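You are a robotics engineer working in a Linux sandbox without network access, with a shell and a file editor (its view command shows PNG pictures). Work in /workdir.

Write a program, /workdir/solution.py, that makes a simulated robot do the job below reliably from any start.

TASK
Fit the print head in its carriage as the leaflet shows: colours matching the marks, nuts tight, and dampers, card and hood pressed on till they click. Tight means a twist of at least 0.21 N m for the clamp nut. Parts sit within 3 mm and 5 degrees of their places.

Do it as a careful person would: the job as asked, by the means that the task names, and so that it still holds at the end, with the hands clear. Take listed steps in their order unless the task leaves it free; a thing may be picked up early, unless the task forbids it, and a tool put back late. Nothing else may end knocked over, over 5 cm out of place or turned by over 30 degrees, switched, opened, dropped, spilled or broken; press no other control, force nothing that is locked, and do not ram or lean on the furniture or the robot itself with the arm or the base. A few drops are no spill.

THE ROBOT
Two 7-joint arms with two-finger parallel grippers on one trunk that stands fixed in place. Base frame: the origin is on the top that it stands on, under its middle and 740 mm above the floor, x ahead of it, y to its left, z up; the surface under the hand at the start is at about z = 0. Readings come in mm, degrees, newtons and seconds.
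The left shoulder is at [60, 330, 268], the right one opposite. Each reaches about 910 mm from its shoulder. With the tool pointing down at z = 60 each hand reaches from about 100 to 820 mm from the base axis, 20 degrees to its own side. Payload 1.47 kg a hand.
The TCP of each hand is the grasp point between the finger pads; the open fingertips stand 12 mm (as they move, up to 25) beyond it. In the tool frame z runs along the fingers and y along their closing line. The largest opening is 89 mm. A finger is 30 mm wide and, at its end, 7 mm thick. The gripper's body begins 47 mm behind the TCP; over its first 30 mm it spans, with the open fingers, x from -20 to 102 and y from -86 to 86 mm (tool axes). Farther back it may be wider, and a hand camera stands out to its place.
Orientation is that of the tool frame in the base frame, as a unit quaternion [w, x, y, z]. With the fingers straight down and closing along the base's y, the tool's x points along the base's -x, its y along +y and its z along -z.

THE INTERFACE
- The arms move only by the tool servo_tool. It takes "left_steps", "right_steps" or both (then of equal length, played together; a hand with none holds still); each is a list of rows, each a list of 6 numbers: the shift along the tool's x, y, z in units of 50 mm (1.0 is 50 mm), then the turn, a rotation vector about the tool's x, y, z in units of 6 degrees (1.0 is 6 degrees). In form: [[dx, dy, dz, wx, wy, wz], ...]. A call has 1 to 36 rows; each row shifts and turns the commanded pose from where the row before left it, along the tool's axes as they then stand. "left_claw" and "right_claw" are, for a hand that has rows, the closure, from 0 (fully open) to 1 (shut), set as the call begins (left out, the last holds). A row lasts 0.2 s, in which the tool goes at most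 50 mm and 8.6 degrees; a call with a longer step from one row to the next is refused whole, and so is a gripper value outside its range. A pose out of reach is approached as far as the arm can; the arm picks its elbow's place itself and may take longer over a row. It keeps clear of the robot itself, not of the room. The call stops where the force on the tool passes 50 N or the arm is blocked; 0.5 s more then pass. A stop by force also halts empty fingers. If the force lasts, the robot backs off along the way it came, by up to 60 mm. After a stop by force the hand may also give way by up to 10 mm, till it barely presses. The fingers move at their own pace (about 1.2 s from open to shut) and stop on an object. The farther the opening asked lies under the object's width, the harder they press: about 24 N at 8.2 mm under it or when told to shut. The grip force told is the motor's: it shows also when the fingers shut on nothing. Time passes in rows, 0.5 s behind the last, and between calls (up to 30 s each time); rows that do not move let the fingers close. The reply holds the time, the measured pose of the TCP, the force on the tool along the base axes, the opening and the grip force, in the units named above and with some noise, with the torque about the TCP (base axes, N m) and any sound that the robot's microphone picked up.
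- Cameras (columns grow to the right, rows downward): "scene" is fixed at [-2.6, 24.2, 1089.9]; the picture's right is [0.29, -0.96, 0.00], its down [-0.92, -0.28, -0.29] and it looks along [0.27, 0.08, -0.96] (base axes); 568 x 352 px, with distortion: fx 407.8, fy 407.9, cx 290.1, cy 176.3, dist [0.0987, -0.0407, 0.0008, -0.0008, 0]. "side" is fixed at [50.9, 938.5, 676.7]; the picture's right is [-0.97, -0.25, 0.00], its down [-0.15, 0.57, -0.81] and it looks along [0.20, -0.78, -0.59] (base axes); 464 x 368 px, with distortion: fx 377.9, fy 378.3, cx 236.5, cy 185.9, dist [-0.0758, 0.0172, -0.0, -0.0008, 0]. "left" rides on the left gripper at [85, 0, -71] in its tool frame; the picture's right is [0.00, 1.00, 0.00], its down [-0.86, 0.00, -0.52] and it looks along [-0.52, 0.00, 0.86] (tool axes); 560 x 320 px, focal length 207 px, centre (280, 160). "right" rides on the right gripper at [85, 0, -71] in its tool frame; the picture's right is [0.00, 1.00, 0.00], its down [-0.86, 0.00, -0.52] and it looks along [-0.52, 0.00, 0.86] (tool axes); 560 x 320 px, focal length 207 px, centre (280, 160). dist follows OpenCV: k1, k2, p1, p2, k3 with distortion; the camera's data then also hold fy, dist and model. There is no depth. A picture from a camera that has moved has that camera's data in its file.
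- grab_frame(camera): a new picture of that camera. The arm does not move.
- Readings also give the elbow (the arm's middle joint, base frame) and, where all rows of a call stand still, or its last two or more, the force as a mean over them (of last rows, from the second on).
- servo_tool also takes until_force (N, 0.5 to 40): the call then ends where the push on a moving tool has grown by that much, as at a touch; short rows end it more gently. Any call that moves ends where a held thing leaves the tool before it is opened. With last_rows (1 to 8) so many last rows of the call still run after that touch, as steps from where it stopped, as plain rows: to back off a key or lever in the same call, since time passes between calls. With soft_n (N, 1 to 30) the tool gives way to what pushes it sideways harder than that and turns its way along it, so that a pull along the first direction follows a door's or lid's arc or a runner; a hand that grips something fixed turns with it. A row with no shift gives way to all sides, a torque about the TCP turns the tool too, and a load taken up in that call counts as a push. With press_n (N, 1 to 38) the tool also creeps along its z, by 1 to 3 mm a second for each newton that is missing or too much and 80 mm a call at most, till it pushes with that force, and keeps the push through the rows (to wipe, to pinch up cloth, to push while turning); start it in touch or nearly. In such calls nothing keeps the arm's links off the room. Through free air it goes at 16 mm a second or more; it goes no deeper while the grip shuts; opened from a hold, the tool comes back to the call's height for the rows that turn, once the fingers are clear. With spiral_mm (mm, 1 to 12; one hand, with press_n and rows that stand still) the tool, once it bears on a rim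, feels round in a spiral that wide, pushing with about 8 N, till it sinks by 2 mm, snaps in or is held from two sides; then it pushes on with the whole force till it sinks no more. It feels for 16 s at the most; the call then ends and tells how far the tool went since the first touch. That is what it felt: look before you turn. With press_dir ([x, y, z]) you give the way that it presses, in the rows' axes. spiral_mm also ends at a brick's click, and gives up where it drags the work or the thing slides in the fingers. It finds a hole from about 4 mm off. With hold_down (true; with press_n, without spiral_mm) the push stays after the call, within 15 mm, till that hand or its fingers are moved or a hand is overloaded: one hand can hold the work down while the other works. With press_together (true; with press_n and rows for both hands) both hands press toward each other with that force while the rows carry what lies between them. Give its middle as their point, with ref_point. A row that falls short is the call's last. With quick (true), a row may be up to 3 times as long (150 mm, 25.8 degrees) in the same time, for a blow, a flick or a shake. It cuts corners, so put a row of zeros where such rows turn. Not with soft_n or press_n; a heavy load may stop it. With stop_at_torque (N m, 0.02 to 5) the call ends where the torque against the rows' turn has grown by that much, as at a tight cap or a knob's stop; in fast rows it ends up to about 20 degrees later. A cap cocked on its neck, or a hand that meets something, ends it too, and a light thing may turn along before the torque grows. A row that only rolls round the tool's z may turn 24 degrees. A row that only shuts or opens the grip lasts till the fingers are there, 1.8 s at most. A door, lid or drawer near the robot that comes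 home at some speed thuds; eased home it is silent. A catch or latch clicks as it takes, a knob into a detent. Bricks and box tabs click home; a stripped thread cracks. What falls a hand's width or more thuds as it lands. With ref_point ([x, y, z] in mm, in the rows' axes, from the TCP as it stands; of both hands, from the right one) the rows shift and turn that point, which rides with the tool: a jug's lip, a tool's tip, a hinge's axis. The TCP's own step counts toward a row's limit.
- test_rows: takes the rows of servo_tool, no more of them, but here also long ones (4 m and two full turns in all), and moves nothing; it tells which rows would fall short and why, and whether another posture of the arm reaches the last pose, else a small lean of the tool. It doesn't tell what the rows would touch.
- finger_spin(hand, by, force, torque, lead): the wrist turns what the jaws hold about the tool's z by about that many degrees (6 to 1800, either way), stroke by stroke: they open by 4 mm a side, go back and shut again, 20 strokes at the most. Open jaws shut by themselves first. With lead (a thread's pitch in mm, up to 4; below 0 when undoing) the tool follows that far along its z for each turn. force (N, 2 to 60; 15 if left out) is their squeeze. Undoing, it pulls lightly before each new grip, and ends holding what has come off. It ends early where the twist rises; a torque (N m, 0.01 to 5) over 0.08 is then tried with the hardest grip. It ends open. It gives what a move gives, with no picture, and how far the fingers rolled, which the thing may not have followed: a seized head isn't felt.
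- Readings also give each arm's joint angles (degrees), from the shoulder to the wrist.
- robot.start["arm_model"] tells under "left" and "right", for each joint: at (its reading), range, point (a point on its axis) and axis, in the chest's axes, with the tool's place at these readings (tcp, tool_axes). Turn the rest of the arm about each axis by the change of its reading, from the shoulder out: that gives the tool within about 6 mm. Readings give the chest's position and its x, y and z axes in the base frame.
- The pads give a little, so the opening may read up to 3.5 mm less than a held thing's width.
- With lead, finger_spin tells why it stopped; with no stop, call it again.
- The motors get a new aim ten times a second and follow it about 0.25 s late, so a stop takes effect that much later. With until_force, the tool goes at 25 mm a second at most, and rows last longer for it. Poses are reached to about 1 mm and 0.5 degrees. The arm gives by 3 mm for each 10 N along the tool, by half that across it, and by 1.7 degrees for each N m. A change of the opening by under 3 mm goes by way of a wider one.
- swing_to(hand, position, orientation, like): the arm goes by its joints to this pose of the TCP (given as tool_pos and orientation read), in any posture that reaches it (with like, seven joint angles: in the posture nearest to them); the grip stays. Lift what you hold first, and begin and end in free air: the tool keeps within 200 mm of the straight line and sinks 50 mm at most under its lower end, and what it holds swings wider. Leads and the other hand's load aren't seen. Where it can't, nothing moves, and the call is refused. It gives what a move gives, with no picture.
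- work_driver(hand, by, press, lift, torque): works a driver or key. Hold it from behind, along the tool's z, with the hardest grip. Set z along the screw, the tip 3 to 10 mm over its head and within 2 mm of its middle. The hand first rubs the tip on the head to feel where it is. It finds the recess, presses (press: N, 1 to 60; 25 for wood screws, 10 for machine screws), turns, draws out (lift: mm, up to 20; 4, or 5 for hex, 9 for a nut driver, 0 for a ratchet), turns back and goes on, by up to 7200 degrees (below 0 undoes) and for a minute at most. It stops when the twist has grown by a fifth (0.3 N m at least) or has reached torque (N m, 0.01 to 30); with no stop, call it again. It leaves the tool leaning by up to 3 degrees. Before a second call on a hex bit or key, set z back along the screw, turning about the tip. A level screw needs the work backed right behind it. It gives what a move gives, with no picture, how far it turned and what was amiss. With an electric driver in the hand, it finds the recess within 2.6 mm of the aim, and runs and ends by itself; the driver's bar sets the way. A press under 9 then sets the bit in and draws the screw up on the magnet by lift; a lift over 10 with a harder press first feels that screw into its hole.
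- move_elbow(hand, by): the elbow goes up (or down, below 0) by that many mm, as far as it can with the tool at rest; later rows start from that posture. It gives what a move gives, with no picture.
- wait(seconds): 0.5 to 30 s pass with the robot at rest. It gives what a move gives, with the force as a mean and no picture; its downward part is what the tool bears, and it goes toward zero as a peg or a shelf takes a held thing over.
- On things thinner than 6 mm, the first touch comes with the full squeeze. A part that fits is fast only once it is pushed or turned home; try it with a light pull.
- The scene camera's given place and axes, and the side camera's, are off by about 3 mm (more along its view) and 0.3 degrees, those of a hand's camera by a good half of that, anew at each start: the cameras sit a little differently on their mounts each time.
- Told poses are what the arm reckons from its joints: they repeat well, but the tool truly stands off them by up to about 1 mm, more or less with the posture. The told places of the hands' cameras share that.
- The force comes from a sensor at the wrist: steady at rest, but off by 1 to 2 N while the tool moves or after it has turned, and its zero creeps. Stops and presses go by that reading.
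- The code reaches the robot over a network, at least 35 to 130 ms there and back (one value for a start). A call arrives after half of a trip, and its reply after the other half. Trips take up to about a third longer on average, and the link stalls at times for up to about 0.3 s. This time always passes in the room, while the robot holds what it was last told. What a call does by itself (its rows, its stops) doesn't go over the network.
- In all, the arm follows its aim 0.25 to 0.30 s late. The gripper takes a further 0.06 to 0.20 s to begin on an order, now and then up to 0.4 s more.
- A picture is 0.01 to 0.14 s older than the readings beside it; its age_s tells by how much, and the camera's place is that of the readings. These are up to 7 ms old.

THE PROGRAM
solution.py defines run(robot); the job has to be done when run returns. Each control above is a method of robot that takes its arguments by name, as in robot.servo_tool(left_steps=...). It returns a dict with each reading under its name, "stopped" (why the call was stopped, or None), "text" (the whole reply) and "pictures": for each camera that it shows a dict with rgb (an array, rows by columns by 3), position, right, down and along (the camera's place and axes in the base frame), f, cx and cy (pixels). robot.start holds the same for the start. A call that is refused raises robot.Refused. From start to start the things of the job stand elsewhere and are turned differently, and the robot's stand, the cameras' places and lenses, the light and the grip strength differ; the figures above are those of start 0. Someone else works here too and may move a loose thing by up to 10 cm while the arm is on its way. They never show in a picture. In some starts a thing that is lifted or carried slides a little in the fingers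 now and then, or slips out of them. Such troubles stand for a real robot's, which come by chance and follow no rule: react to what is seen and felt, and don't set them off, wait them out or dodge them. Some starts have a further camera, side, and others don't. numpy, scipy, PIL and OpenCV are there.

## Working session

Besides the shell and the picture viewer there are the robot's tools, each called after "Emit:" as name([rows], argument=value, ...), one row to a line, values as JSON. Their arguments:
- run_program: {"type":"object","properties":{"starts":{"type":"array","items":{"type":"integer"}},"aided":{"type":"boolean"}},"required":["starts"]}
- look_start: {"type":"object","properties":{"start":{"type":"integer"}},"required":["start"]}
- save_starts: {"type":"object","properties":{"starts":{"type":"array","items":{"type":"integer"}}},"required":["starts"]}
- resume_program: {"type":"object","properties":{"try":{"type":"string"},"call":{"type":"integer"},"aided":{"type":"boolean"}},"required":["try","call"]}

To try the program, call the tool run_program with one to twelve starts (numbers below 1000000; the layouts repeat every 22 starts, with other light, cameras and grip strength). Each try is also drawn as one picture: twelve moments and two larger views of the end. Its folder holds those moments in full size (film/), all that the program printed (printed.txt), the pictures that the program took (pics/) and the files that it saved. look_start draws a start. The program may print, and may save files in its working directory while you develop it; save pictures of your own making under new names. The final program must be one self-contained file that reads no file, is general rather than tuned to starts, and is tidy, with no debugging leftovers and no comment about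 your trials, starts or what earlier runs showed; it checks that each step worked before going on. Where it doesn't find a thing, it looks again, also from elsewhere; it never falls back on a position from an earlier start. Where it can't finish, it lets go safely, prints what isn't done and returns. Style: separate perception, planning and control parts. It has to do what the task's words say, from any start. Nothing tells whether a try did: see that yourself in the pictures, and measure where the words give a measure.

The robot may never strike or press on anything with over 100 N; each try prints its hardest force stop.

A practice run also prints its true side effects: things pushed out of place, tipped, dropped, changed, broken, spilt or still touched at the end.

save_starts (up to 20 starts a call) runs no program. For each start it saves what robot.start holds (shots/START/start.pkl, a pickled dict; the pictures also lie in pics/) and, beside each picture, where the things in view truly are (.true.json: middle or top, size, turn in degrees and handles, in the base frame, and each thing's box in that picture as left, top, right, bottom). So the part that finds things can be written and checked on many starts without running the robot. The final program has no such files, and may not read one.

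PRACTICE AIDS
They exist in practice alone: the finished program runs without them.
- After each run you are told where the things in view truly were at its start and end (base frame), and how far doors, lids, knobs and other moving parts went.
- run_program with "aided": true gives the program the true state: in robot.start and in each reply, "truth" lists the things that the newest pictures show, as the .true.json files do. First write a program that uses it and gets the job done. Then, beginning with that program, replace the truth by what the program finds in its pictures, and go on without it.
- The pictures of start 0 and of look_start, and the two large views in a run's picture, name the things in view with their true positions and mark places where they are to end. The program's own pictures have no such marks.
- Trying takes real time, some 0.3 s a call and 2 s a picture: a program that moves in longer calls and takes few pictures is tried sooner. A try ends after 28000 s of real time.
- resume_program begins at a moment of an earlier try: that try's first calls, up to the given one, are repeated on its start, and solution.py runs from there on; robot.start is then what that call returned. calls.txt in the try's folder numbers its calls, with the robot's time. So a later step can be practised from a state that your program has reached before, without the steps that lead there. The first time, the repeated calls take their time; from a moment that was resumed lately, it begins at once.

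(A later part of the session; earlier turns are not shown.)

```bash
cd /workdir && grep -v ' pic \| swing ' runs/007_start21/trace.txt | sed 's/^ *//; s/stopped: the force on the tool changed.*/TOUCH/' | cut -c1-170 | awk '/fit nut 2/{skip=1} /fit black/{skip=0} !skip' | grep -v "judged" | head -150
```

```text
> survey 
= find_anywhere carriage (380.1,-158.9,27.5)y-44.9t0.0 L0.87 S0.74 M0.69 
= calibrate  (1.0,-0.5,0.6)(-0.1,0.0,-0.0) (380.1,-158.5,27.5)y-45.0t0.0 
= calibrate  (0.2,-1.1,2.4)(-0.3,0.1,0.0) (379.1,-158.9,27.5)y-44.8t0.0 
= calibrate  (-0.2,0.3,-1.2)(-0.0,-0.0,0.1) (379.1,-158.9,27.5)y-44.8t0.0 
= calibrate  (0.9,0.1,-3.0)(0.0,0.1,-0.0) (379.1,-158.9,27.5)y-44.8t0.0 
= find_anywhere peg board (582.4,-346.3,8.0)y135.0t0.0 L0.85 S0.84 M0.75 
= find_anywhere frame (137.6,137.6,6.4)y-178.5t0.0 L0.79 S0.64 M0.63 
= find_anywhere head (180.2,-83.9,16.5)y107.8t0.0 L0.71 S0.52 M0.54 
= find_anywhere hood (248.1,-253.6,19.0)y-147.0t0.0 L0.56 S0.67 M0.63 
= find_anywhere card (511.9,-370.5,23.0)y131.9t0.0 L0.61 S0.63 M0.62 
= find_anywhere nut (435.2,-423.8,10.0)y-175.0t0.0 L0.91 S0.77 M0.71 
= find_anywhere nut (553.2,-163.6,10.0)y45.3t0.0 L0.93 S0.80 M0.72 
= find_anywhere cyan (632.6,-283.1,20.0)y-11.3t0.0 L0.74 S0.69 M0.66 
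= find_anywhere magenta (652.5,-319.9,20.0)y142.8t0.0 L0.49 S0.81 M0.69 
= find_anywhere yellow (487.7,-113.4,20.0)y-130.6t0.0 L0.77 S0.76 M0.70 
= find_anywhere black (274.4,-333.9,20.0)y-6.8t0.0 L0.54 S0.69 M0.64 
= find_anywhere white (611.5,-481.7,20.0)y10.9t0.0 L0.37 S0.65 M0.54 
> fit head
> locate head
= examine head (179.6,-83.5,16.5)y106.8t0.0 L0.83 S0.59 M0.60 
= fitting head plan[head right c3.5 lean0/0 g(0.0,0.0,36.6) op60/56] 
> insert 
> take 
#28 servo r {'right_claw': 0.33} t61 p(164.1,-75.7,117.0) F(0.1,0.6,-0.2) op59.9 
= follow head (179.6,-83.1,16.5)y106.8t0.0 
#32 servo r {'until_force': 6} t66 p(179.6,-83.7,36.4) F(0.1,-0.2,-0.1) op59.9 
#33 servo r {'right_claw': 1.0} t68 p(179.5,-83.9,36.6) F(0.0,-0.2,0.1) op44.0 
= sight_held  (0.6,-0.4,36.6)(-0.0,0.3,-0.1) 
#35 servo r  t70 p(179.2,-83.5,92.5) F(0.4,-0.3,-2.0) op44.0 
= take  (0.6,-0.4,36.6)(-0.0,0.3,-0.1) 
= sight_held  (-0.1,-0.0,36.7)(0.0,0.2,-0.0) 
= carriage_in head (368.6,-169.4,0.0)(0.0,0.0,45.0) 
= line_up  (368.7,-169.6,52.7)(-0.1,0.1,44.9) (-0.1,-0.0,36.7)(0.0,0.2,-0.0) 
#39 servo r {'until_force': 6} t77 p(368.8,-170.1,69.4) F(0.0,-0.2,-1.3) op44.0 
= sight_held  (-0.1,0.0,36.7)(0.0,0.1,-0.0) 
= carriage_in head (368.9,-170.1,-0.1)(0.0,0.0,-44.9) 
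= line_up  (369.0,-170.2,52.7)(0.0,0.1,-44.9) (-0.1,0.0,36.7)(0.0,0.1,-0.0) 
#41 servo r  t79 p(368.7,-170.0,65.0) F(0.0,0.0,-1.3) op44.0 
#42 servo r {'until_force': 5} t82 p(368.6,-170.1,52.9) F(-0.1,0.1,-1.7) op44.0  stopped in row 8 (right hand): the force on the tool changed by as much as was asked; the
#43 servo r {'right_claw': 0.37} t83 p(368.7,-170.1,53.0) F(-0.2,0.1,-0.2) op56.3 
#44 servo r  t84 p(368.7,-170.1,113.1) F(0.2,0.1,-0.4) op56.3 
> fit frame
> locate frame
#46 servo r {'right_claw': 0.0} t89 p(156.2,138.0,106.3) F(-0.1,-0.1,-0.4) op88.8 
= examine frame (139.6,137.0,6.4)y-179.0t0.0 L0.86 S0.73 M0.68 
= fitting frame plan[frame right c3.3 lean0/0 g(0.0,0.0,22.8) op72/68] 
> insert 
> take 
#51 servo r {'right_claw': 0.19} t95 p(137.8,119.2,106.7) F(-0.1,0.1,-0.2) op72.0 
= follow frame (139.4,136.5,6.4)y-179.0t0.0 
#55 servo r {'until_force': 6} t105 p(139.6,136.4,22.9) F(-0.3,-0.2,0.0) op72.0 
#56 servo r {'right_claw': 1.0} t107 p(139.7,136.2,23.0) F(-0.1,-0.9,1.3) op56.0 
= sight_held  (0.6,-0.3,23.0)(-0.0,-0.1,-0.2) 
#58 servo r  t109 p(139.5,136.4,79.2) F(0.0,0.2,-1.5) op56.0 
= take  (0.6,-0.3,23.0)(-0.0,-0.1,-0.2) 
= sight_held  (0.4,-0.3,23.0)(-0.0,-0.1,-0.2) 
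= carriage_in frame (368.1,-169.6,-0.0)(0.0,0.0,-44.7) 
= line_up  (368.6,-169.7,63.0)(-0.0,-0.1,-44.9) (0.4,-0.3,23.0)(-0.0,-0.1,-0.2) 
#61 servo r {'until_force': 6} t114 p(368.5,-169.5,86.2) F(0.0,0.0,-1.0) op56.0 
= sight_held  (0.2,-0.5,23.0)(-0.0,-0.2,-0.2) 
= carriage_in frame (368.1,-169.7,0.0)(0.0,0.0,-44.8) 
= line_up  (368.6,-169.6,63.0)(-0.0,-0.2,-44.9) (0.2,-0.5,23.0)(-0.0,-0.2,-0.2) 
#63 servo r  t116 p(368.6,-169.8,80.8) F(0.0,0.0,-1.0) op56.0 
#64 servo r {'until_force': 5} t119 p(369.5,-169.7,63.2) F(-0.6,-0.6,2.5) op56.0  stopped in row 11 (right hand): the force on the tool changed by as much as was asked; t
#65 servo r {'right_claw': 0.24} t120 p(369.6,-169.7,63.1) F(0.0,0.2,-0.1) op68.3 
#66 servo r  t122 p(368.8,-170.3,122.8) F(-0.2,0.1,-0.3) op68.3 
> fit nut 1
> locate nut 1
#68 servo r {'right_claw': 0.0} t126 p(426.0,-408.0,110.5) F(-0.4,0.1,0.0) op88.8 
= examine nut (434.0,-425.4,10.0)y-175.0t0.0 L0.93 S0.58 M0.59 
= fitting nut 1 plan[nut 1 right c4.4 lean0/0 g(0.0,0.0,30.0) op44/35] 
> insert 
> take 
#72 servo r {'right_claw': 0.51} t132 p(451.4,-414.8,109.8) F(-0.3,-0.1,0.1) op44.0 
= follow nut 1 (434.9,-425.6,10.0)y-175.0t0.0 
#76 servo r {'until_force': 6} t137 p(434.8,-425.8,29.7) F(-0.1,0.2,-0.1) op44.0 
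#77 servo r {'right_claw': 1.0} t138 p(434.9,-425.9,29.8) F(-0.2,0.2,0.3) op27.2 
= sight_held  (0.4,-0.0,29.8)(0.0,0.1,30.0) 
#79 servo r  t140 p(434.3,-425.5,86.1) F(-0.1,0.1,-0.4) op27.2 
= take  (0.4,-0.0,29.8)(0.0,0.1,30.0) 
= sight_held  (-1.4,-0.1,31.3)(-0.3,-1.0,30.0) 
= carriage_in nut 1 (368.5,-169.1,0.0)(0.0,0.0,-44.9) 
= line_up  (307.8,-107.1,79.3)(-0.1,1.1,15.1) (-1.4,-0.1,31.3)(-0.3,-1.0,30.0) 
#82 servo r {'until_force': 6} t146 p(307.9,-107.3,94.0) F(0.0,-0.1,-0.1) op27.2 
= sight_held  (-1.4,-0.0,31.3)(-0.3,-1.0,30.0) 
= carriage_in nut 1 (368.2,-168.9,0.0)(0.0,0.0,-44.9) 
= line_up  (307.5,-106.9,79.3)(-0.1,1.1,15.1) (-1.4,-0.0,31.3)(-0.3,-1.0,30.0) 
#84 servo r  t148 p(307.1,-106.4,88.9) F(-0.2,-0.1,-0.2) op27.2 
#85 servo r {'until_force': 5} t149 p(307.4,-107.2,84.2) F(2.8,-1.3,-1.2) op27.2  stopped in row 4 (right hand): the force on the tool changed by as much as was asked; th
#86 finge r {'by': 1800, 'force': 20, 'torque': 0.3, 'lead': 1.0} t215 p(308.8,-108.9,82.3) F(0.1,-0.1,-0.2) op41.2  fingers rolled: 1160.0 strokes: 7
#87 servo r {'right_claw': 0.61} t216 p(308.8,-109.0,82.3) F(0.1,-0.2,-0.1) op34.4 
#88 servo r  t218 p(308.4,-108.9,142.3) F(0.1,0.0,-0.1) op34.4 
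> fit black
> locate black
#112 servo r {'right_claw': 0.0} t318 p(264.9,-349.5,119.9) F(0.2,-0.4,0.0) op88.8 
= examine hood (247.1,-253.6,20.5)y-146.9t1.0 L0.32 S0.89 M0.63 
= examine black (273.6,-333.0,20.0)y-8.6t0.0 L0.58 S0.76 M0.69 
= find_anywhere yellow (271.1,-325.4,15.0)y157.4t90.0 L-0.63 S0.04 M0.00 
= fitting black plan[black left c3.9 lean0/0 g(0.0,0.0,48.0) op30/26] 
> insert 
> take 
#117 servo l {'left_claw': 0.66} t328 p(342.2,227.1,326.3) F(0.3,0.6,0.6) op29.7 
= follow black (275.0,-332.8,20.0)y-7.2t0.0 
#122 servo l {'until_force': 6} t336 p(275.2,-332.6,48.1) F(-0.1,0.0,0.0) op29.7 
#123 servo l {'left_claw': 1.0} t338 p(275.2,-332.5,47.9) F(0.0,0.2,-0.1) op14.0 
= sight_held  (-0.4,-1.1,50.5)(-0.7,0.0,-0.2) 
#125 servo l  t340 p(275.0,-332.6,103.6) F(0.1,0.2,-0.6) op14.0 
= take  (-0.4,-1.1,50.5)(-0.7,0.0,-0.2) 
= sight_held  (-2.1,-1.0,50.7)(-1.6,-0.0,-0.2) 
= carriage_in black (369.4,-168.4,0.0)(0.0,0.0,45.0) 
= line_up  (335.2,-139.0,90.7)(-0.6,1.5,44.8) (-2.1,-1.0,50.7)(-1.6,-0.0,-0.2) 
#128 servo l {'until_force': 6} t344 p(334.8,-138.4,107.5) F(-0.1,-0.4,-0.4) op14.0 
= sight_held  (-2.1,-1.2,50.8)(-1.5,-0.0,-0.2) 
= carriage_in black (369.4,-169.3,0.0)(0.0,0.0,45.0) 
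= line_up  (335.1,-139.8,90.7)(-0.6,1.5,44.8) (-2.1,-1.2,50.8)(-1.5,-0.0,-0.2) 
#130 servo l  t346 p(335.6,-140.4,102.3) F(-0.1,-0.1,-0.2) op14.0 
#131 servo l {'until_force': 5} t347 p(335.9,-140.5,96.9) F(0.0,-0.2,0.3) op14.0  stopped in row 5 (left hand): the force on the tool changed by as much as was asked; the
#132 servo l {'press_n': 12} t349 p(336.5,-141.9,96.6) F(-0.9,2.0,11.1) op14.0 
#133 servo l {'press_n': 20} t351 p(337.5,-143.2,96.5) F(-1.9,3.6,18.4) op14.0 
#134 servo l {'press_n': 30} t353 p(338.6,-145.2,95.6) F(-2.5,3.8,28.8) op14.3 
#135 servo l {'left_claw': 0.71} t355 p(338.3,-145.0,96.1) F(-0.1,0.1,0.0) op26.0 
#136 servo l  t356 p(334.8,-141.3,135.6) F(-0.1,0.1,-0.5) op26.0 
> fit cyan
> locate cyan
= examine magenta (650.3,-320.7,20.0)y-35.5t0.0 L0.69 S0.47 M0.51 
= examine cyan (631.8,-284.5,20.0)y-9.9t0.0 L0.66 S0.64 M0.63 
= find_anywhere yellow None 
= fitting cyan plan[cyan right c3.4 lean0/0 g(-5.0,0.0,41.7) op46/42] 
> insert 
> take 
#143 servo r {'right_claw': 0.48} t370 p(651.4,-283.3,120.0) F(0.2,-0.2,-0.1) op46.5 
= follow cyan (631.9,-284.2,20.0)y-11.5t0.0 
#147 servo r {'until_force': 6} t375 p(626.9,-283.1,42.0) F(0.0,-0.1,-0.1) op46.5 
#148 servo r {'right_claw': 1.0} t376 p(626.7,-283.0,41.7) F(-0.2,-0.4,0.3) op30.5 
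= sight_held  (3.6,0.2,44.2)(-0.0,1.0,0.1) 
#150 servo r  t378 p(626.7,-283.3,98.4) F(-0.1,-0.1,0.1) op30.5 
= take  (3.6,0.2,44.2)(-0.0,1.0,0.1) 
= sight_held  (3.7,-0.0,44.2)(-0.0,1.0,0.1) 
= carriage_in cyan (368.9,-169.4,-0.0)(0.0,0.0,-44.7) 
= line_up  (351.2,-151.8,84.3)(0.4,0.9,-44.6) (3.7,-0.0,44.2)(-0.0,1.0,0.1) 
#153 servo r {'until_force': 6} t383 p(350.6,-151.8,110.5) F(-0.3,-0.2,1.0) op30.5  stopped in row 3 (right hand): the force on the tool changed by as much as was asked; 
= sight_held  (3.5,-0.1,44.2)(-0.0,1.0,0.1) 
= carriage_in cyan (368.9,-169.5,-0.0)(0.0,0.0,-45.0) 
= line_up  (351.4,-152.1,84.2)(0.4,0.9,-44.8) (3.5,-0.1,44.2)(-0.0,1.0,0.1) 
#155 servo r  t386 p(355.6,-151.3,109.4) F(-3.2,-7.5,29.0) op30.5 
#156 servo r {'until_force': 5} t387 p(356.9,-151.2,110.7) F(-0.3,-1.4,3.6) op30.5  stopped in row 3 (right hand): the force on the tool changed by as much as was asked; 
#157 servo r {'press_n': 12} t389 p(357.7,-151.4,110.2) F(-0.6,-2.8,11.2) op30.5 
#158 servo r {'press_n': 20} t390 p(359.6,-151.1,110.1) F(-0.6,-5.4,19.1) op30.5 
#159 servo r {'press_n': 30} t392 p(362.7,-150.5,109.8) F(2.2,-8.1,29.5) op30.5 
```

View /workdir/runs/007_start21/film.png

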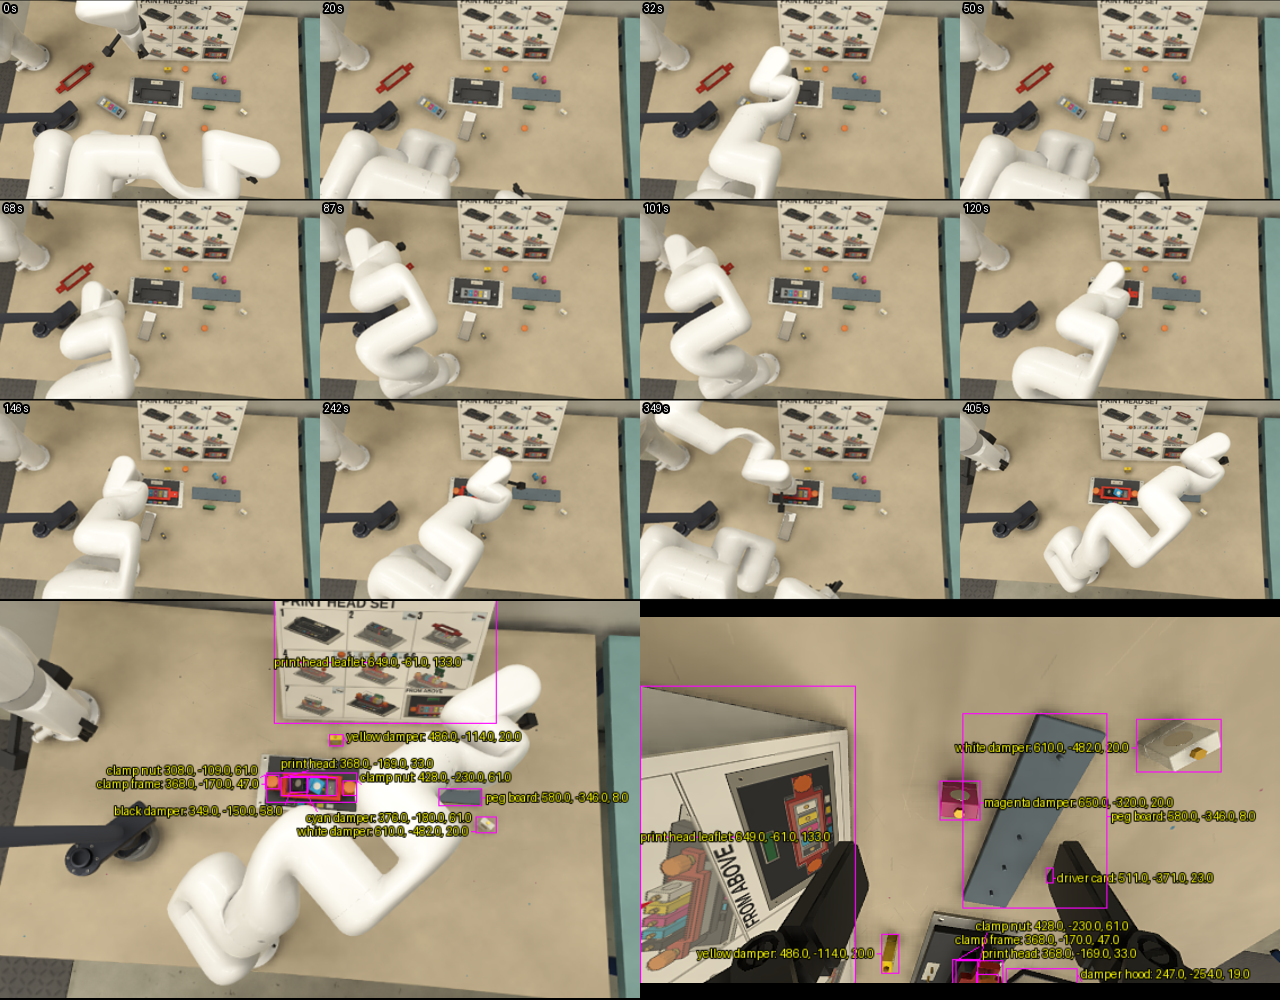

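```bash
cd /workdir && ls -la . src dev runs && wc -l src/*.py && cat src/00_head.py src/10_shape.py
```

```text
.:
total 136
drwxr-xr-x 10 agent agent  4096 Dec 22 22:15 .
drwxr-xr-x 22 root  root   4096 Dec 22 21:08 ..
drwxr-xr-x  2 agent agent  4096 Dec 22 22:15 __pycache__
drwxr-xr-x  2 agent agent  4096 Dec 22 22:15 dev
drwxr-xr-x  2 agent agent  4096 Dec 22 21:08 pics
drwxr-xr-x 19 agent agent  4096 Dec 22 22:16 runs
drwxr-xr-x 40 agent agent  4096 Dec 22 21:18 shots
-rw-r--r--  1 agent agent 95080 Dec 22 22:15 solution.py
drwxr-xr-x  2 agent agent  4096 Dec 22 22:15 src
drwxr-xr-x  3 agent agent  4096 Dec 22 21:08 start0
drwxr-xr-x  2 agent agent  4096 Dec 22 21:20 v

dev:
total 80
drwxr-xr-x  2 agent agent 4096 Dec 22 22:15 .
drwxr-xr-x 10 agent agent 4096 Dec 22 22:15 ..
-rw-r--r--  1 agent agent 4161 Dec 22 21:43 base0.py
-rw-r--r--  1 agent agent 1306 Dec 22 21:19 e1.py
-rw-r--r--  1 agent agent 1539 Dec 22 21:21 e2.py
-rw-r--r--  1 agent agent 1320 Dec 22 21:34 e3.py
-rw-r--r--  1 agent agent 1343 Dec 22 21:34 e3v.py
-rw-r--r--  1 agent agent 2937 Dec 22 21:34 e4.py
-rw-r--r--  1 agent agent 1180 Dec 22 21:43 e5.py
-rw-r--r--  1 agent agent  857 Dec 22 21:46 lay.py
-rw-r--r--  1 agent agent 3060 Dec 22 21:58 lib.py
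-rw-r--r--  1 agent agent 3832 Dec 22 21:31 meas.py
-rw-r--r--  1 agent agent  136 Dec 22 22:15 mk.sh
-rw-r--r--  1 agent agent  743 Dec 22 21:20 mont.py
-rw-r--r--  1 agent agent  541 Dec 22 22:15 replay.py
-rw-r--r--  1 agent agent 1370 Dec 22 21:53 t1.py
-rw-r--r--  1 agent agent 1419 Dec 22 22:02 t2.py
-rw-r--r--  1 agent agent 2741 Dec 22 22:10 t3.py
-rw-r--r--  1 agent agent 3986 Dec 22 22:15 trace.py

runs:
total 76
drwxr-xr-x 19 agent agent 4096 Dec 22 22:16 .
drwxr-xr-x 10 agent agent 4096 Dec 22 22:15 ..
drwxr-xr-x  4 agent agent 4096 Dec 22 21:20 003_start0
drwxr-xr-x  4 agent agent 4096 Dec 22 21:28 004_start0
drwxr-xr-x  4 agent agent 4096 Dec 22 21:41 005_start16
drwxr-xr-x  4 agent agent 4096 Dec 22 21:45 006_start0
drwxr-xr-x  4 agent agent 4096 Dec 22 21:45 006_start1
drwxr-xr-x  4 agent agent 4096 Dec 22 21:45 006_start11
drwxr-xr-x  4 agent agent 4096 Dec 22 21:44 006_start13
drwxr-xr-x  4 agent agent 4096 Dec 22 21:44 006_start15
drwxr-xr-x  4 agent agent 4096 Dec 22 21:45 006_start16
drwxr-xr-x  4 agent agent 4096 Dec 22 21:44 006_start17
drwxr-xr-x  4 agent agent 4096 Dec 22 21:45 006_start2
drwxr-xr-x  4 agent agent 4096 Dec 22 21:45 006_start4
drwxr-xr-x  4 agent agent 4096 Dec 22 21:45 006_start6
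drwxr-xr-x  4 agent agent 4096 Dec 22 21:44 006_start7
drwxr-xr-x  4 agent agent 4096 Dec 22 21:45 006_start8
drwxr-xr-x  4 agent agent 4096 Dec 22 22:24 007_start21
drwxr-xr-x  4 agent agent 4096 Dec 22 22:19 007_start3

src:
total 128
drwxr-xr-x  2 agent agent  4096 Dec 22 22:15 .
drwxr-xr-x 10 agent agent  4096 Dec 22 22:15 ..
-rw-r--r--  1 agent agent  2612 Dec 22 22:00 00_head.py
-rw-r--r--  1 agent agent  9799 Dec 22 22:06 10_shape.py
-rw-r--r--  1 agent agent  4390 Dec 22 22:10 12_things.py
-rw-r--r--  1 agent agent  5947 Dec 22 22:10 14_robot.py
-rw-r--r--  1 agent agent 15009 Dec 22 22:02 20_view.py
-rw-r--r--  1 agent agent  9734 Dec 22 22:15 22_search.py
-rw-r--r--  1 agent agent  8165 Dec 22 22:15 24_examine.py
-rw-r--r--  1 agent agent   952 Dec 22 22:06 26_scene.py
-rw-r--r--  1 agent agent  8642 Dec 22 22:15 30_space.py
-rw-r--r--  1 agent agent 12545 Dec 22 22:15 32_plan.py
-rw-r--r--  1 agent agent  4669 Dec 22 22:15 40_control.py
-rw-r--r--  1 agent agent  8630 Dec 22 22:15 50_job.py
  105 src/00_head.py
  173 src/10_shape.py
   96 src/12_things.py
  117 src/14_robot.py
  283 src/20_view.py
  181 src/22_search.py
  150 src/24_examine.py
   29 src/26_scene.py
  159 src/30_space.py
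  215 src/32_plan.py
  108 src/40_control.py
  207 src/50_job.py
 1823 total
"""Fits a print head in its carriage: head, clamp frame, nuts, dampers, driver card, hood.

The file has five parts: geometry, shapes of the things, perception, planning and control;
the job itself comes last. Lengths are in mm, angles in degrees, poses are 4 x 4 matrices.
"""
import functools
import heapq
import itertools
import math
from collections import namedtuple

import cv2
import numpy as np
from scipy.ndimage import distance_transform_edt
from scipy.spatial.transform import Rotation

# ======================================================================================
# Geometry
# ======================================================================================

X, Y, Z = np.eye(3)


def unit(v):
    return v / np.linalg.norm(v, axis=-1, keepdims=True)


def norm(v):
    return float(np.linalg.norm(v))


def shift(x=0.0, y=0.0, z=0.0):
    pose = np.eye(4)
    pose[:3, 3] = x, y, z
    return pose


def turn(rotation_vector):
    pose = np.eye(4)
    pose[:3, :3] = cv2.Rodrigues(np.radians(np.asarray(rotation_vector, float)))[0]
    return pose


def flat_pose(x, y, yaw=0.0, z=0.0):
    return shift(x, y, z) @ turn(Z * yaw)


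def inverse(pose):
    result = np.eye(4)
    result[:3, :3] = pose[:3, :3].T
    result[:3, 3] = -pose[:3, :3].T @ pose[:3, 3]
    return result


def apply(pose, points):
    return np.asarray(points, float) @ pose[:3, :3].T + pose[:3, 3]


def place_of(pose):
    return pose[:3, 3]


def turn_of(pose):
    return Rotation.from_matrix(pose[:3, :3]).as_rotvec(degrees=True)


def yaw_of(pose):
    return math.degrees(math.atan2(pose[1, 0], pose[0, 0]))


def angle_between(a, b):
    return math.degrees(math.atan2(norm(np.cross(a, b)), float(np.dot(a, b))))


def turn_onto(a, b):
    """The shortest turn that takes direction a to direction b."""
    axis = np.cross(a, b)
    if norm(axis) < 1e-9:
        axis = np.cross(a, X if abs(a[0]) < 0.9 else Y)
    return turn(unit(axis) * angle_between(a, b))


def about(point, rotation):
    return shift(*point) @ rotation @ shift(*-np.asarray(point, float))


def wrap(angle, period=360.0):
    return (angle + period / 2) % period - period / 2


def box_corners(low, high):
    return np.array(list(itertools.product(*zip(low, high))), float)



def nudge(values):
    """The pose for a shift and a rotation vector."""
    return shift(*values[:3]) @ turn(values[3:6])


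def flat_poses(places, yaws):
    poses = np.tile(np.eye(4), (len(places), 1, 1))
    poses[:, :3, :3] = Rotation.from_rotvec(np.outer(yaws, Z), degrees=True).as_matrix()
    poses[:, :2, 3] = places[:, :2]
    return poses

# ======================================================================================
# Shapes
# ======================================================================================

Solid = namedtuple("Solid", "low high paint axis")
Body = namedtuple("Body", "shape pose")


def block(size_x, size_y, bottom, top, paint, x=0.0, y=0.0, axis=None):
    return Solid((x - size_x / 2, y - size_y / 2, bottom), (x + size_x / 2, y + size_y / 2, top), paint, axis)


def rod(diameter, bottom, top, paint, x=0.0, y=0.0):
    return block(diameter, diameter, bottom, top, paint, x, y, axis=2)


def ring(outer, inner, bottom, top, paint):
    wall_x, wall_y = (outer[0] - inner[0]) / 2, (outer[1] - inner[1]) / 2
    return [solid for side in (-1, 1) for solid in (
        block(outer[0], wall_y, bottom, top, paint, y=side * (outer[1] - wall_y) / 2),
        block(wall_x, outer[1], bottom, top, paint, x=side * (outer[0] - wall_x) / 2))]


# Colours of upward faces in a picture that is scaled so that the bench has its own colour.
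PAINTS = {
    "bench": (190, 175, 148), "dark": (62, 62, 64), "black": (50, 49, 48), "steel": (185, 183, 178),
    "cream": (212, 205, 185), "grey": (140, 142, 145), "red": (178, 48, 35), "orange": (218, 115, 52),
    "cyan": (55, 150, 205), "magenta": (205, 70, 135), "yellow": (222, 190, 55), "white": (218, 215, 208),
    "green": (62, 135, 78), "brass": (175, 135, 45), "glass": (155, 150, 143), "slate": (108, 122, 135),
    "label": (208, 203, 192), "paper": (200, 196, 186), "print": (95, 85, 80), "any": (128, 128, 128),
}
# Darkest and brightest shade, sheen, and warmth of the shade, for the paints that have little colour.
LIGHTING = {
    "bench": (0.5, 1.08, 0, 0.2), "dark": (0.4, 1.1, 45, 1), "black": (0.4, 1, 70, 1), "steel": (0.55, 1.4, 10, 1),
    "cream": (0.8, 1.25, 10, 1), "grey": (0.55, 1.15, 20, 1.3), "white": (0.65, 1.2, 10, 1.1),
    "glass": (0.7, 1.2, 15, 1), "label": (0.6, 1.2, 10, 1.6), "paper": (0.75, 1.25, 10, 1), "slate": (0.6, 1.2, 25, 0.6),
}
PAINT = {name: index for index, name in enumerate(PAINTS)}
PALETTE = np.array(list(PAINTS.values()), np.float32)


class Shape:
    """A rigid thing made of painted blocks and rods that are square to its own axes."""

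    def __init__(self, solids):
        self.solids = solids
        self.lows = np.array([s.low for s in solids], float)
        self.highs = np.array([s.high for s in solids], float)
        self.centres, self.halves = (self.lows + self.highs) / 2, (self.highs - self.lows) / 2
        self.radial = np.array([np.zeros(3) if s.axis is None else 1 - np.eye(3)[s.axis] for s in solids])
        self.paints = np.array([PAINT[s.paint] for s in solids])
        self.low, self.high = self.lows.min(0), self.highs.max(0)
        self.middle = (self.low + self.high) / 2
        self.corners = box_corners(self.low, self.high)
        self.hulls = [self._hull(s) for s in solids]
        self.points = np.vstack(self.hulls)
        self._edges = {}

    @staticmethod
    def _circle(solid, count):
        """Unit vectors round a rod's axis, with that axis and the rod's radius."""
        a, b, axis = np.roll(np.eye(3), 2 - solid.axis, axis=0)
        angles = (np.arange(count)[:, None] + 0.5) * 2 * np.pi / count
        return a * np.cos(angles) + b * np.sin(angles), axis, a @ np.subtract(solid.high, solid.low) / 2

    @staticmethod
    def _ends(solid):
        ends = np.tile(np.add(solid.low, solid.high) / 2, (2, 1))
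        ends[:, solid.axis] = solid.low[solid.axis], solid.high[solid.axis]
        return ends

    def _hull(self, solid):
        if solid.axis is None:
            return box_corners(solid.low, solid.high)
        spokes, _, radius = self._circle(solid, 16)
        return np.vstack([end + radius * spokes for end in self._ends(solid)])

    @staticmethod
    def _line(a, b, spacing):
        count = max(1, round(norm(b - a) / spacing))
        return a + np.outer((np.arange(count) + 0.5) / count, b - a), np.tile(unit(b - a), (count, 1))

    def _fixed_edges(self, spacing):
        pieces = []
        for solid in self.solids:
            if solid.axis is None:
                corners = box_corners(solid.low, solid.high)
                pieces += [self._line(corners[i], corners[i | bit], spacing) for i in range(8) for bit in (1, 2, 4)
                           if not i & bit and norm(corners[i] - corners[i | bit]) > spacing]
            else:
                count = max(6, round(2 * np.pi * self._circle(solid, 1)[2] / spacing))
                spokes, axis, radius = self._circle(solid, count)
                pieces += [(end + radius * spokes, np.cross(axis, spokes)) for end in self._ends(solid)]
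        return np.vstack([p for p, _ in pieces]), np.vstack([t for _, t in pieces])

    def edges(self, eye, spacing):
        """Points on all edges and outlines as seen from the eye, with the edges' directions."""
        if spacing not in self._edges:
            self._edges[spacing] = self._fixed_edges(spacing)
        pieces = [self._edges[spacing]]
        for solid in self.solids:
            if solid.axis is not None and solid.high[solid.axis] - solid.low[solid.axis] > spacing:
                (a, b), (_, axis, radius) = self._ends(solid), self._circle(solid, 1)
                aside = np.cross(axis, eye - a)
                if norm(aside) > radius:
                    share = radius / norm(aside)
                    for sign in (-1, 1):
                        spoke = share * np.cross(unit(aside), axis) + sign * math.sqrt(1 - share ** 2) * unit(aside)
                        pieces.append(self._line(a + radius * spoke, b + radius * spoke, spacing))
        return np.vstack([p for p, _ in pieces]), np.vstack([t for _, t in pieces])

    def skin(self):
        """Spots all over the surface: their places, normals, areas and paints."""
        spacing, spots = norm(self.high - self.low) ** 0.75 / 5.5, []
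        for solid, low, high, paint in zip(self.solids, self.lows, self.highs, self.paints):
            counts = np.maximum(np.round((high - low) / spacing), 1)
            cell, middle = (high - low) / counts, (low + high) / 2
            ticks = [low[k] + cell[k] * (np.arange(counts[k]) + 0.5) for k in range(3)]
            for k, side in itertools.product(range(3) if solid.axis is None else [solid.axis], (-1, 1)):
                for place in itertools.product(*ticks[:k], [high[k] if side > 0 else low[k]], *ticks[k + 1:]):
                    if solid.axis is None or norm(np.delete((place - middle) / (high - low), k)) < 0.5:
                        spots.append((place, side * np.eye(3)[k], cell.prod() / cell[k], paint))
            if solid.axis is not None:
                spokes, axis, radius = self._circle(solid, max(4, round(3 * counts[solid.axis - 1])))
                area = 2 * np.pi * radius / len(spokes) * cell[solid.axis]
                spots += [(middle + radius * spoke + (tick - middle[solid.axis]) * axis, spoke, area, paint)
                          for spoke in spokes for tick in ticks[solid.axis]]
        places, normals, areas, paints = (np.array(column) for column in zip(*spots))
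        bare = ~self.contains(places + 0.05 * normals) & (areas > 0.08 * spacing ** 2)
        return places[bare].astype(np.float32), normals[bare].astype(np.float32), areas[bare], paints[bare]

    def contains(self, points):
        offsets = (points[:, None] - self.centres) / self.halves
        return ((np.abs(offsets).max(2) < 1) & (np.linalg.norm(offsets * self.radial, axis=2) < 1)).any(1)

    def cast(self, eye, rays):
        """For each unit ray: the distance to the first opaque face, its paint and normal, and that to glass."""
        count = len(rays)
        depth, glass = np.full(count, np.inf), np.full(count, np.inf)
        paint, normal = np.zeros(count, int), np.zeros((count, 3))
        slopes = 1 / np.where(np.abs(rays) < 1e-9, 1e-9, rays)
        a, b = (self.low - eye) * slopes, (self.high - eye) * slopes
        near = np.flatnonzero(np.maximum(a, b).min(1) >= np.maximum(np.minimum(a, b).max(1), 0))
        rays, slopes = rays[near], slopes[near].T
        for solid, low, high, colour in zip(self.solids, self.lows, self.highs, self.paints) if len(near) else ():
            a, b = (low - eye)[:, None] * slopes, (high - eye)[:, None] * slopes
            entries, leave = np.minimum(a, b), np.maximum(a, b).min(0)
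            enter = entries.max(0)
            hit = np.flatnonzero((leave > enter) & (enter > 0))
            if not len(hit):
                continue
            enter, ray = enter[hit], rays[hit]
            face = -np.eye(3)[entries[:, hit].argmax(0)] * np.sign(ray)
            if solid.axis is not None:
                radial = 1 - np.eye(3)[solid.axis]
                offset, flat, radius = (eye - (low + high) / 2) * radial, ray * radial, (high - low) @ radial / 4
                square, half = np.maximum((flat * flat).sum(1), 1e-12), flat @ offset
                inside = half ** 2 - square * (offset @ offset - radius ** 2)
                root = np.sqrt(np.maximum(inside, 0))
                first, second = (-half - root) / square, (root - half) / square
                face = np.where((first > enter)[:, None], (offset + flat * first[:, None]) / radius, face)
                enter = np.maximum(first, enter)
                enter[(inside <= 0) | (enter >= np.minimum(second, leave[hit]))] = np.inf
            index = near[hit]
            if colour == PAINT["glass"]:
                glass[index] = np.minimum(glass[index], enter)
            else:
                closer = enter < depth[index]
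                depth[index[closer]], paint[index[closer]], normal[index[closer]] = enter[closer], colour, face[closer]
        return depth, paint, normal, glass
```

```bash
cd /workdir && cat src/12_things.py src/14_robot.py
```

```text
INKS = ("black", "cyan", "magenta", "yellow", "white")
INK_X = {ink: 22.0 * (index - 2) for index, ink in enumerate(INKS)}
STUD_X = 85.0


def damper_shape(ink):
    return Shape([block(14, 30, 0, 36, ink), rod(8, 36, 40, "brass"), block(14.2, 17, 13.8, 30.8, "label", axis=0)])


# Every thing has its origin under its middle, on the surface that it stands on.
SHAPES = {
    "carriage": Shape([
        block(248, 128, 0, 3.5, "steel", y=15), block(208, 115, 3.5, 16, "dark", y=15.7),
        *ring((143.5, 55.3), (135.6, 47.8), 16, 25, "dark"),
        *[solid for side in (-1, 1) for solid in (
            rod(22, 16, 40, "dark", x=side * STUD_X), rod(6, 40, 55, "steel", x=side * STUD_X),
            rod(3.6, 16, 23, "brass", x=side * 14, y=58))],
        block(54.4, 18.4, 16, 16.1, "cream", y=58),
        *[block(16, 10, 16, 16.1, ink, x=INK_X[ink], y=-35) for ink in INKS[1:]]]),
    "head": Shape([
        block(132, 44, 0, 24, "grey"),
        *[block(13.5, 28, 24, 24.1, ink, x=INK_X[ink]) for ink in INKS],
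        *[rod(4.4, 24, 33, "steel", x=INK_X[ink]) for ink in INKS],
        *[block(3, 28, 24, 28, "grey", x=x) for x in (-33, -11, 11, 33)]]),
    "frame": Shape([
        *ring((132, 56), (108, 36), 0, 7.5, "red"), *ring((113.5, 41.5), (108, 36), 7.5, 12.7, "red"),
        *[block(33, 28, 0, 7.5, "red", x=side * 82.5) for side in (-1, 1)],
        *[rod(7, -0.1, 7.6, "dark", x=side * STUD_X) for side in (-1, 1)]]),
    "nut": Shape([rod(27.5, 7.5, 20, "orange"), rod(16, 0, 7.5, "brass")]),
    **{ink: damper_shape(ink) for ink in INKS},
    "card": Shape([
        block(50, 14, 0, 10, "green"), block(50, 2, 10, 30, "green"), block(50, 12, 30, 46, "green"),
        *[block(10, 4.5, 15, 26, "black", x=x) for x in (-15, 0, 15)]]),
    "hood": Shape([*ring((121, 49), (115, 43), 0, 7, "black"), block(120.8, 48.8, 7, 38, "glass")]),
    "peg board": Shape([block(220, 56, 0, 8, "slate"), *[rod(3.6, 8, 16, "slate", x=42 * k) for k in range(-2, 3)]]),
    "leaflet": Shape([
        *[block(10, 240, -1, 0, "paper", x=x, y=120) for x in (-204, -67, 67, 204)],
        *[block(420, 9, -1, 0, "paper", y=y) for y in (5, 292)],
        *[block(60, 22, -1, 0, "print", x=x, y=y) for x in (-134, 0, 134) for y in (38, 120, 210)]]),
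}
LEAFLET_LEAN = 62.0
LEAFLET_STAND = Shape([block(430, 305, -120, 2, "any", y=149)])
WALL = Shape([block(4000, 400, 0, 1500, "any", y=200)])

# The ways in which a thing may lie, as turns from upright.
UPRIGHT, UPSIDE_DOWN = [(0, 0, 0)], [(180, 0, 0)]
ON_SIDE, ON_OTHER_SIDE, ON_END, ON_OTHER_END = [(90, 0, 0)], [(-90, 0, 0)], [(0, 90, 0)], [(0, -90, 0)]

Kind = namedtuple("Kind", "paints width lies")
KINDS = {
    "carriage": Kind(["dark"], 150, UPRIGHT),
    "peg board": Kind(["slate"], 130, UPRIGHT),
    "frame": Kind(["red"], 130, UPRIGHT + UPSIDE_DOWN),
    "head": Kind(["grey", "cyan", "magenta", "yellow"], 80, UPRIGHT + ON_SIDE + ON_OTHER_SIDE),
    "hood": Kind(["glass", "black"], 80, UPRIGHT + ON_SIDE + UPSIDE_DOWN),
    "card": Kind(["green"], 40, UPRIGHT + ON_SIDE + ON_END + UPSIDE_DOWN),
    "nut": Kind(["orange"], 28, UPRIGHT + UPSIDE_DOWN + ON_SIDE + [(37.5, 0, 0)]),
    **{ink: Kind([ink], 28, UPRIGHT + ON_SIDE + ON_END) for ink in (*INKS[1:4], "black", "white")},
}

# Where each part goes in the carriage, in the leaflet's order, and how far above that it first meets something.
Seat = namedtuple("Seat", "pose entry")
SEATS = {
    "head": Seat(shift(z=16), 9), "frame": Seat(shift(z=40), 15),
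    "nut 1": Seat(shift(-STUD_X, 0, 48), 7), "nut 2": Seat(shift(STUD_X, 0, 48), 7),
    **{ink: Seat(shift(INK_X[ink], 0, 40), 9) for ink in INKS},
    "card": Seat(shift(0, 58, 16), 7), "hood": Seat(shift(z=48), 5),
}


def kind_of(name):
    return name.rstrip(" 12")


def symmetries_of(name):
    """The turns that leave a part as it is."""
    return [turn(Z * yaw) for yaw in range(0, 360, {"head": 360, "nut": 30}.get(kind_of(name), 180))]


def resting(shape, lie):
    """The pose of a shape that lies on the bench in this way, with its middle over the origin."""
    pose = turn(lie)
    return shift(*-apply(pose, shape.middle)[:2], -apply(pose, shape.points)[:, 2].min()) @ pose


def middle_of(body):
    return apply(body.pose, body.shape.middle)


def lowest_of(body):
    return apply(body.pose, body.shape.points)[:, 2].min()


def tilt_of(pose):
    return angle_between(pose[:3, 2], Z)


# The arms, from the shoulder out: the way to each joint from the one before, and its axis.
JOINTS = (((0, 0, 0), Z), ((0, 0, 0), Y), ((0, 0, 293), Z), ((52.5, 0, 0), Y),
          ((-77.5, 0, 342.5), Z), ((0, 0, 0), Y), ((-76, 0, 246.8), Z))
# Shoulder and elbow angles that hold the hand high, from well out to close in.
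FOLDS = ((-10, 108), (-35, 132), (-52, 143), (-68, 152))
WIDEST = 88.9
CAMERA_PLACE, CAMERA_AIM = np.array([85.0, 0, -71]), unit(np.array([-0.52, 0, 0.86]))


def casing(*spans):
    return Shape([Solid(span[0:6:2], span[1:6:2], "any", span[6]) for span in spans])


ARM_FOOT = casing((-64, 64, -64, 64, -268, -256, 2), (-48, 48, -48, 48, -256, -100, 2), (-100, -40, -30, 30, -260, -205, None))
ARM_LINKS = (
    casing((-47, 47, -47, 47, -110, 0, 2), (-50, 50, -62, 52, -50, 50, 1)),
    casing((-49, 49, -118, -60, -49, 49, 1), (-46, 46, -116, -60, 0, 115, None), (-44, 44, -85, 44, 75, 185, None)),
    casing((-44, 44, -44, 44, -110, -40, 2), (-30, 95, -44, 62, -70, 42, None)),
    casing((-85, 44, 52, 108, -44, 100, None), (-119, -30, -42, 90, 55, 175, None)),
    casing((-42, 42, -42, 42, -175, -100, 2), (-36, 36, 0, 85, -130, -60, None), (-38, 38, 40, 92, -70, 38, None)),
    casing((-40, 40, -44, 44, -40, 40, 1), (-116, -10, -41, 41, -40, 62, None)))
POLE = (
    Body(Shape([rod(104, 0, 80, "any"), block(196, 60, 72, 118, "any", x=-16)]), np.eye(4)),
    Body(Shape([rod(40, 0, 700, "any"), block(130, 130, 680, 830, "any", x=25)]), shift(z=100) @ turn(Y * -14.6)))


def fingertip(opening):
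    """How far the fingertips stand beyond the TCP."""
    return np.sqrt(55 ** 2 - ((opening - 17.9) / 2) ** 2) - 30


@functools.lru_cache(maxsize=None)
def fingers_shape(opening):
    tip = fingertip(opening)
    return Shape([block(width, thickness, tip - top, tip - bottom, "any", y=side * (opening + thickness) / 2)
                  for width, thickness, bottom, top in ((30, 7, 0, 12), (31, 13, 12, 38), (31, 28, 38, 57))
                  for side in (-1, 1)])


@functools.lru_cache(maxsize=None)
def palm_shape(opening):
    tip = fingertip(opening)
    return Shape([
        block(30, min(opening + 100, 174), tip - 95, tip - 57, "any"), block(56, 106, -85, -45, "any"),
        block(76, 106, -186, -85, "any"), block(26, 50, -122, -81, "any", x=-47),
        block(36, 28, -102, -65, "any", x=93), block(44, 10, -130, -88, "any", x=58)])


def hand_bodies(tool, opening):
    return [Body(fingers_shape(round(opening)), tool), Body(palm_shape(round(opening)), tool)]


class Linkage:
    """The kinematics of one arm."""

    def __init__(self, model, chest):
        self.shoulder = np.add(model["point"][0], chest)
        self.signs = np.array([round(model["axis"][0][2]) if axis is Z else 1 for _, axis in JOINTS])
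        self.limits = np.array(model["range"], float).T

    def frames(self, posture):
        """The frames of the six links and that of the tool."""
        frames = [shift(*self.shoulder)]
        for (way, axis), angle in zip(JOINTS, self.signs * posture + [0, 0, 0, 0, 0, 0, 180]):
            step = turn(axis * angle)
            step[:3, 3] = way
            frames.append(frames[-1] @ step)
        return frames[1:]

    def tool(self, posture):
        return self.frames(posture)[-1]

    def heading(self, posture):
        x, y, _ = place_of(self.frames(posture)[4]) - self.shoulder
        return min(max(math.degrees(math.atan2(y, x)), -170), 170)

    def drawn_up(self, heading, fold, roll):
        return np.array([self.signs[0] * heading, fold[0], 0, fold[1], 0, 180 - sum(fold), roll], float)

    def bodies(self, posture, opening):
        """Foot, six links, fingers and palm."""
        frames = self.frames(posture)
        return [Body(ARM_FOOT, shift(*self.shoulder)), *map(Body, ARM_LINKS, frames), *hand_bodies(frames[-1], opening)]

    def postures(self, tool):
        """The postures that give this tool pose, the easiest first, and how awkward each is."""
        def turns(axis, angles):
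            return Rotation.from_rotvec(np.outer(angles, axis)).as_matrix()

        upper, fore = np.add(JOINTS[2][0], JOINTS[3][0]), np.array(JOINTS[4][0])
        roll = np.tile(np.radians(np.arange(-172, 173, 4.0)), 2)
        branch = np.repeat([1, -1], len(roll) // 2)
        axes = tool[:3, :3] @ turns(Z, np.pi - roll)
        wrist = place_of(tool) - self.shoulder - axes @ JOINTS[6][0]
        stretch = ((wrist ** 2).sum(1) - upper @ upper - fore @ fore) / (2 * norm(upper) * norm(fore))
        elbow = np.arccos(np.clip(stretch, -1, 1)) + math.radians(angle_between(upper, fore))
        seen_by_forearm = turns(Y, -elbow) @ upper + fore
        x, y, z = np.einsum("nij,ni->jn", axes, wrist)
        share = seen_by_forearm[:, 2] / np.hypot(x, z)
        bend = np.arctan2(-x, z) + branch * np.arccos(np.clip(share, -1, 1))
        side = np.sign(seen_by_forearm[:, 0])
        twist = np.arctan2(-y * side, (x * np.cos(bend) + z * np.sin(bend)) * side)
        arm = axes @ turns(Y, -bend) @ turns(Z, -twist) @ turns(Y, -elbow)
        lean = np.where(arm[:, 2, 0] > 0, -1, 1)
        angles = np.column_stack([
            np.arctan2(lean * arm[:, 1, 2], lean * arm[:, 0, 2]), lean * np.arccos(np.clip(arm[:, 2, 2], -1, 1)),
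            np.arctan2(lean * arm[:, 2, 1], -lean * arm[:, 2, 0]), elbow, twist, bend, roll])
        postures = wrap(np.degrees(angles) - [0, 0, 0, 90, 0, 0, 0]) + [0, 0, 0, 90, 0, 0, 0]
        postures *= self.signs
        room = np.minimum(postures - self.limits[0], self.limits[1] - postures).min(1)
        awkward = (np.abs(postures[:, 2]) / 60 + 3 * np.abs(arm[:, 2, 1]) + np.abs(postures[:, 4]) / 60
                   + np.maximum(20 - room, 0) / 8 + np.maximum(stretch - 0.85, 0) * 20)
        order = np.flatnonzero((np.abs(stretch) < 0.985) & (np.abs(share) < 1) & (room > 3) & (arm[:, 2, 2] > -0.1))
        order = order[np.argsort(awkward[order])]
        return postures[order], awkward[order]
```

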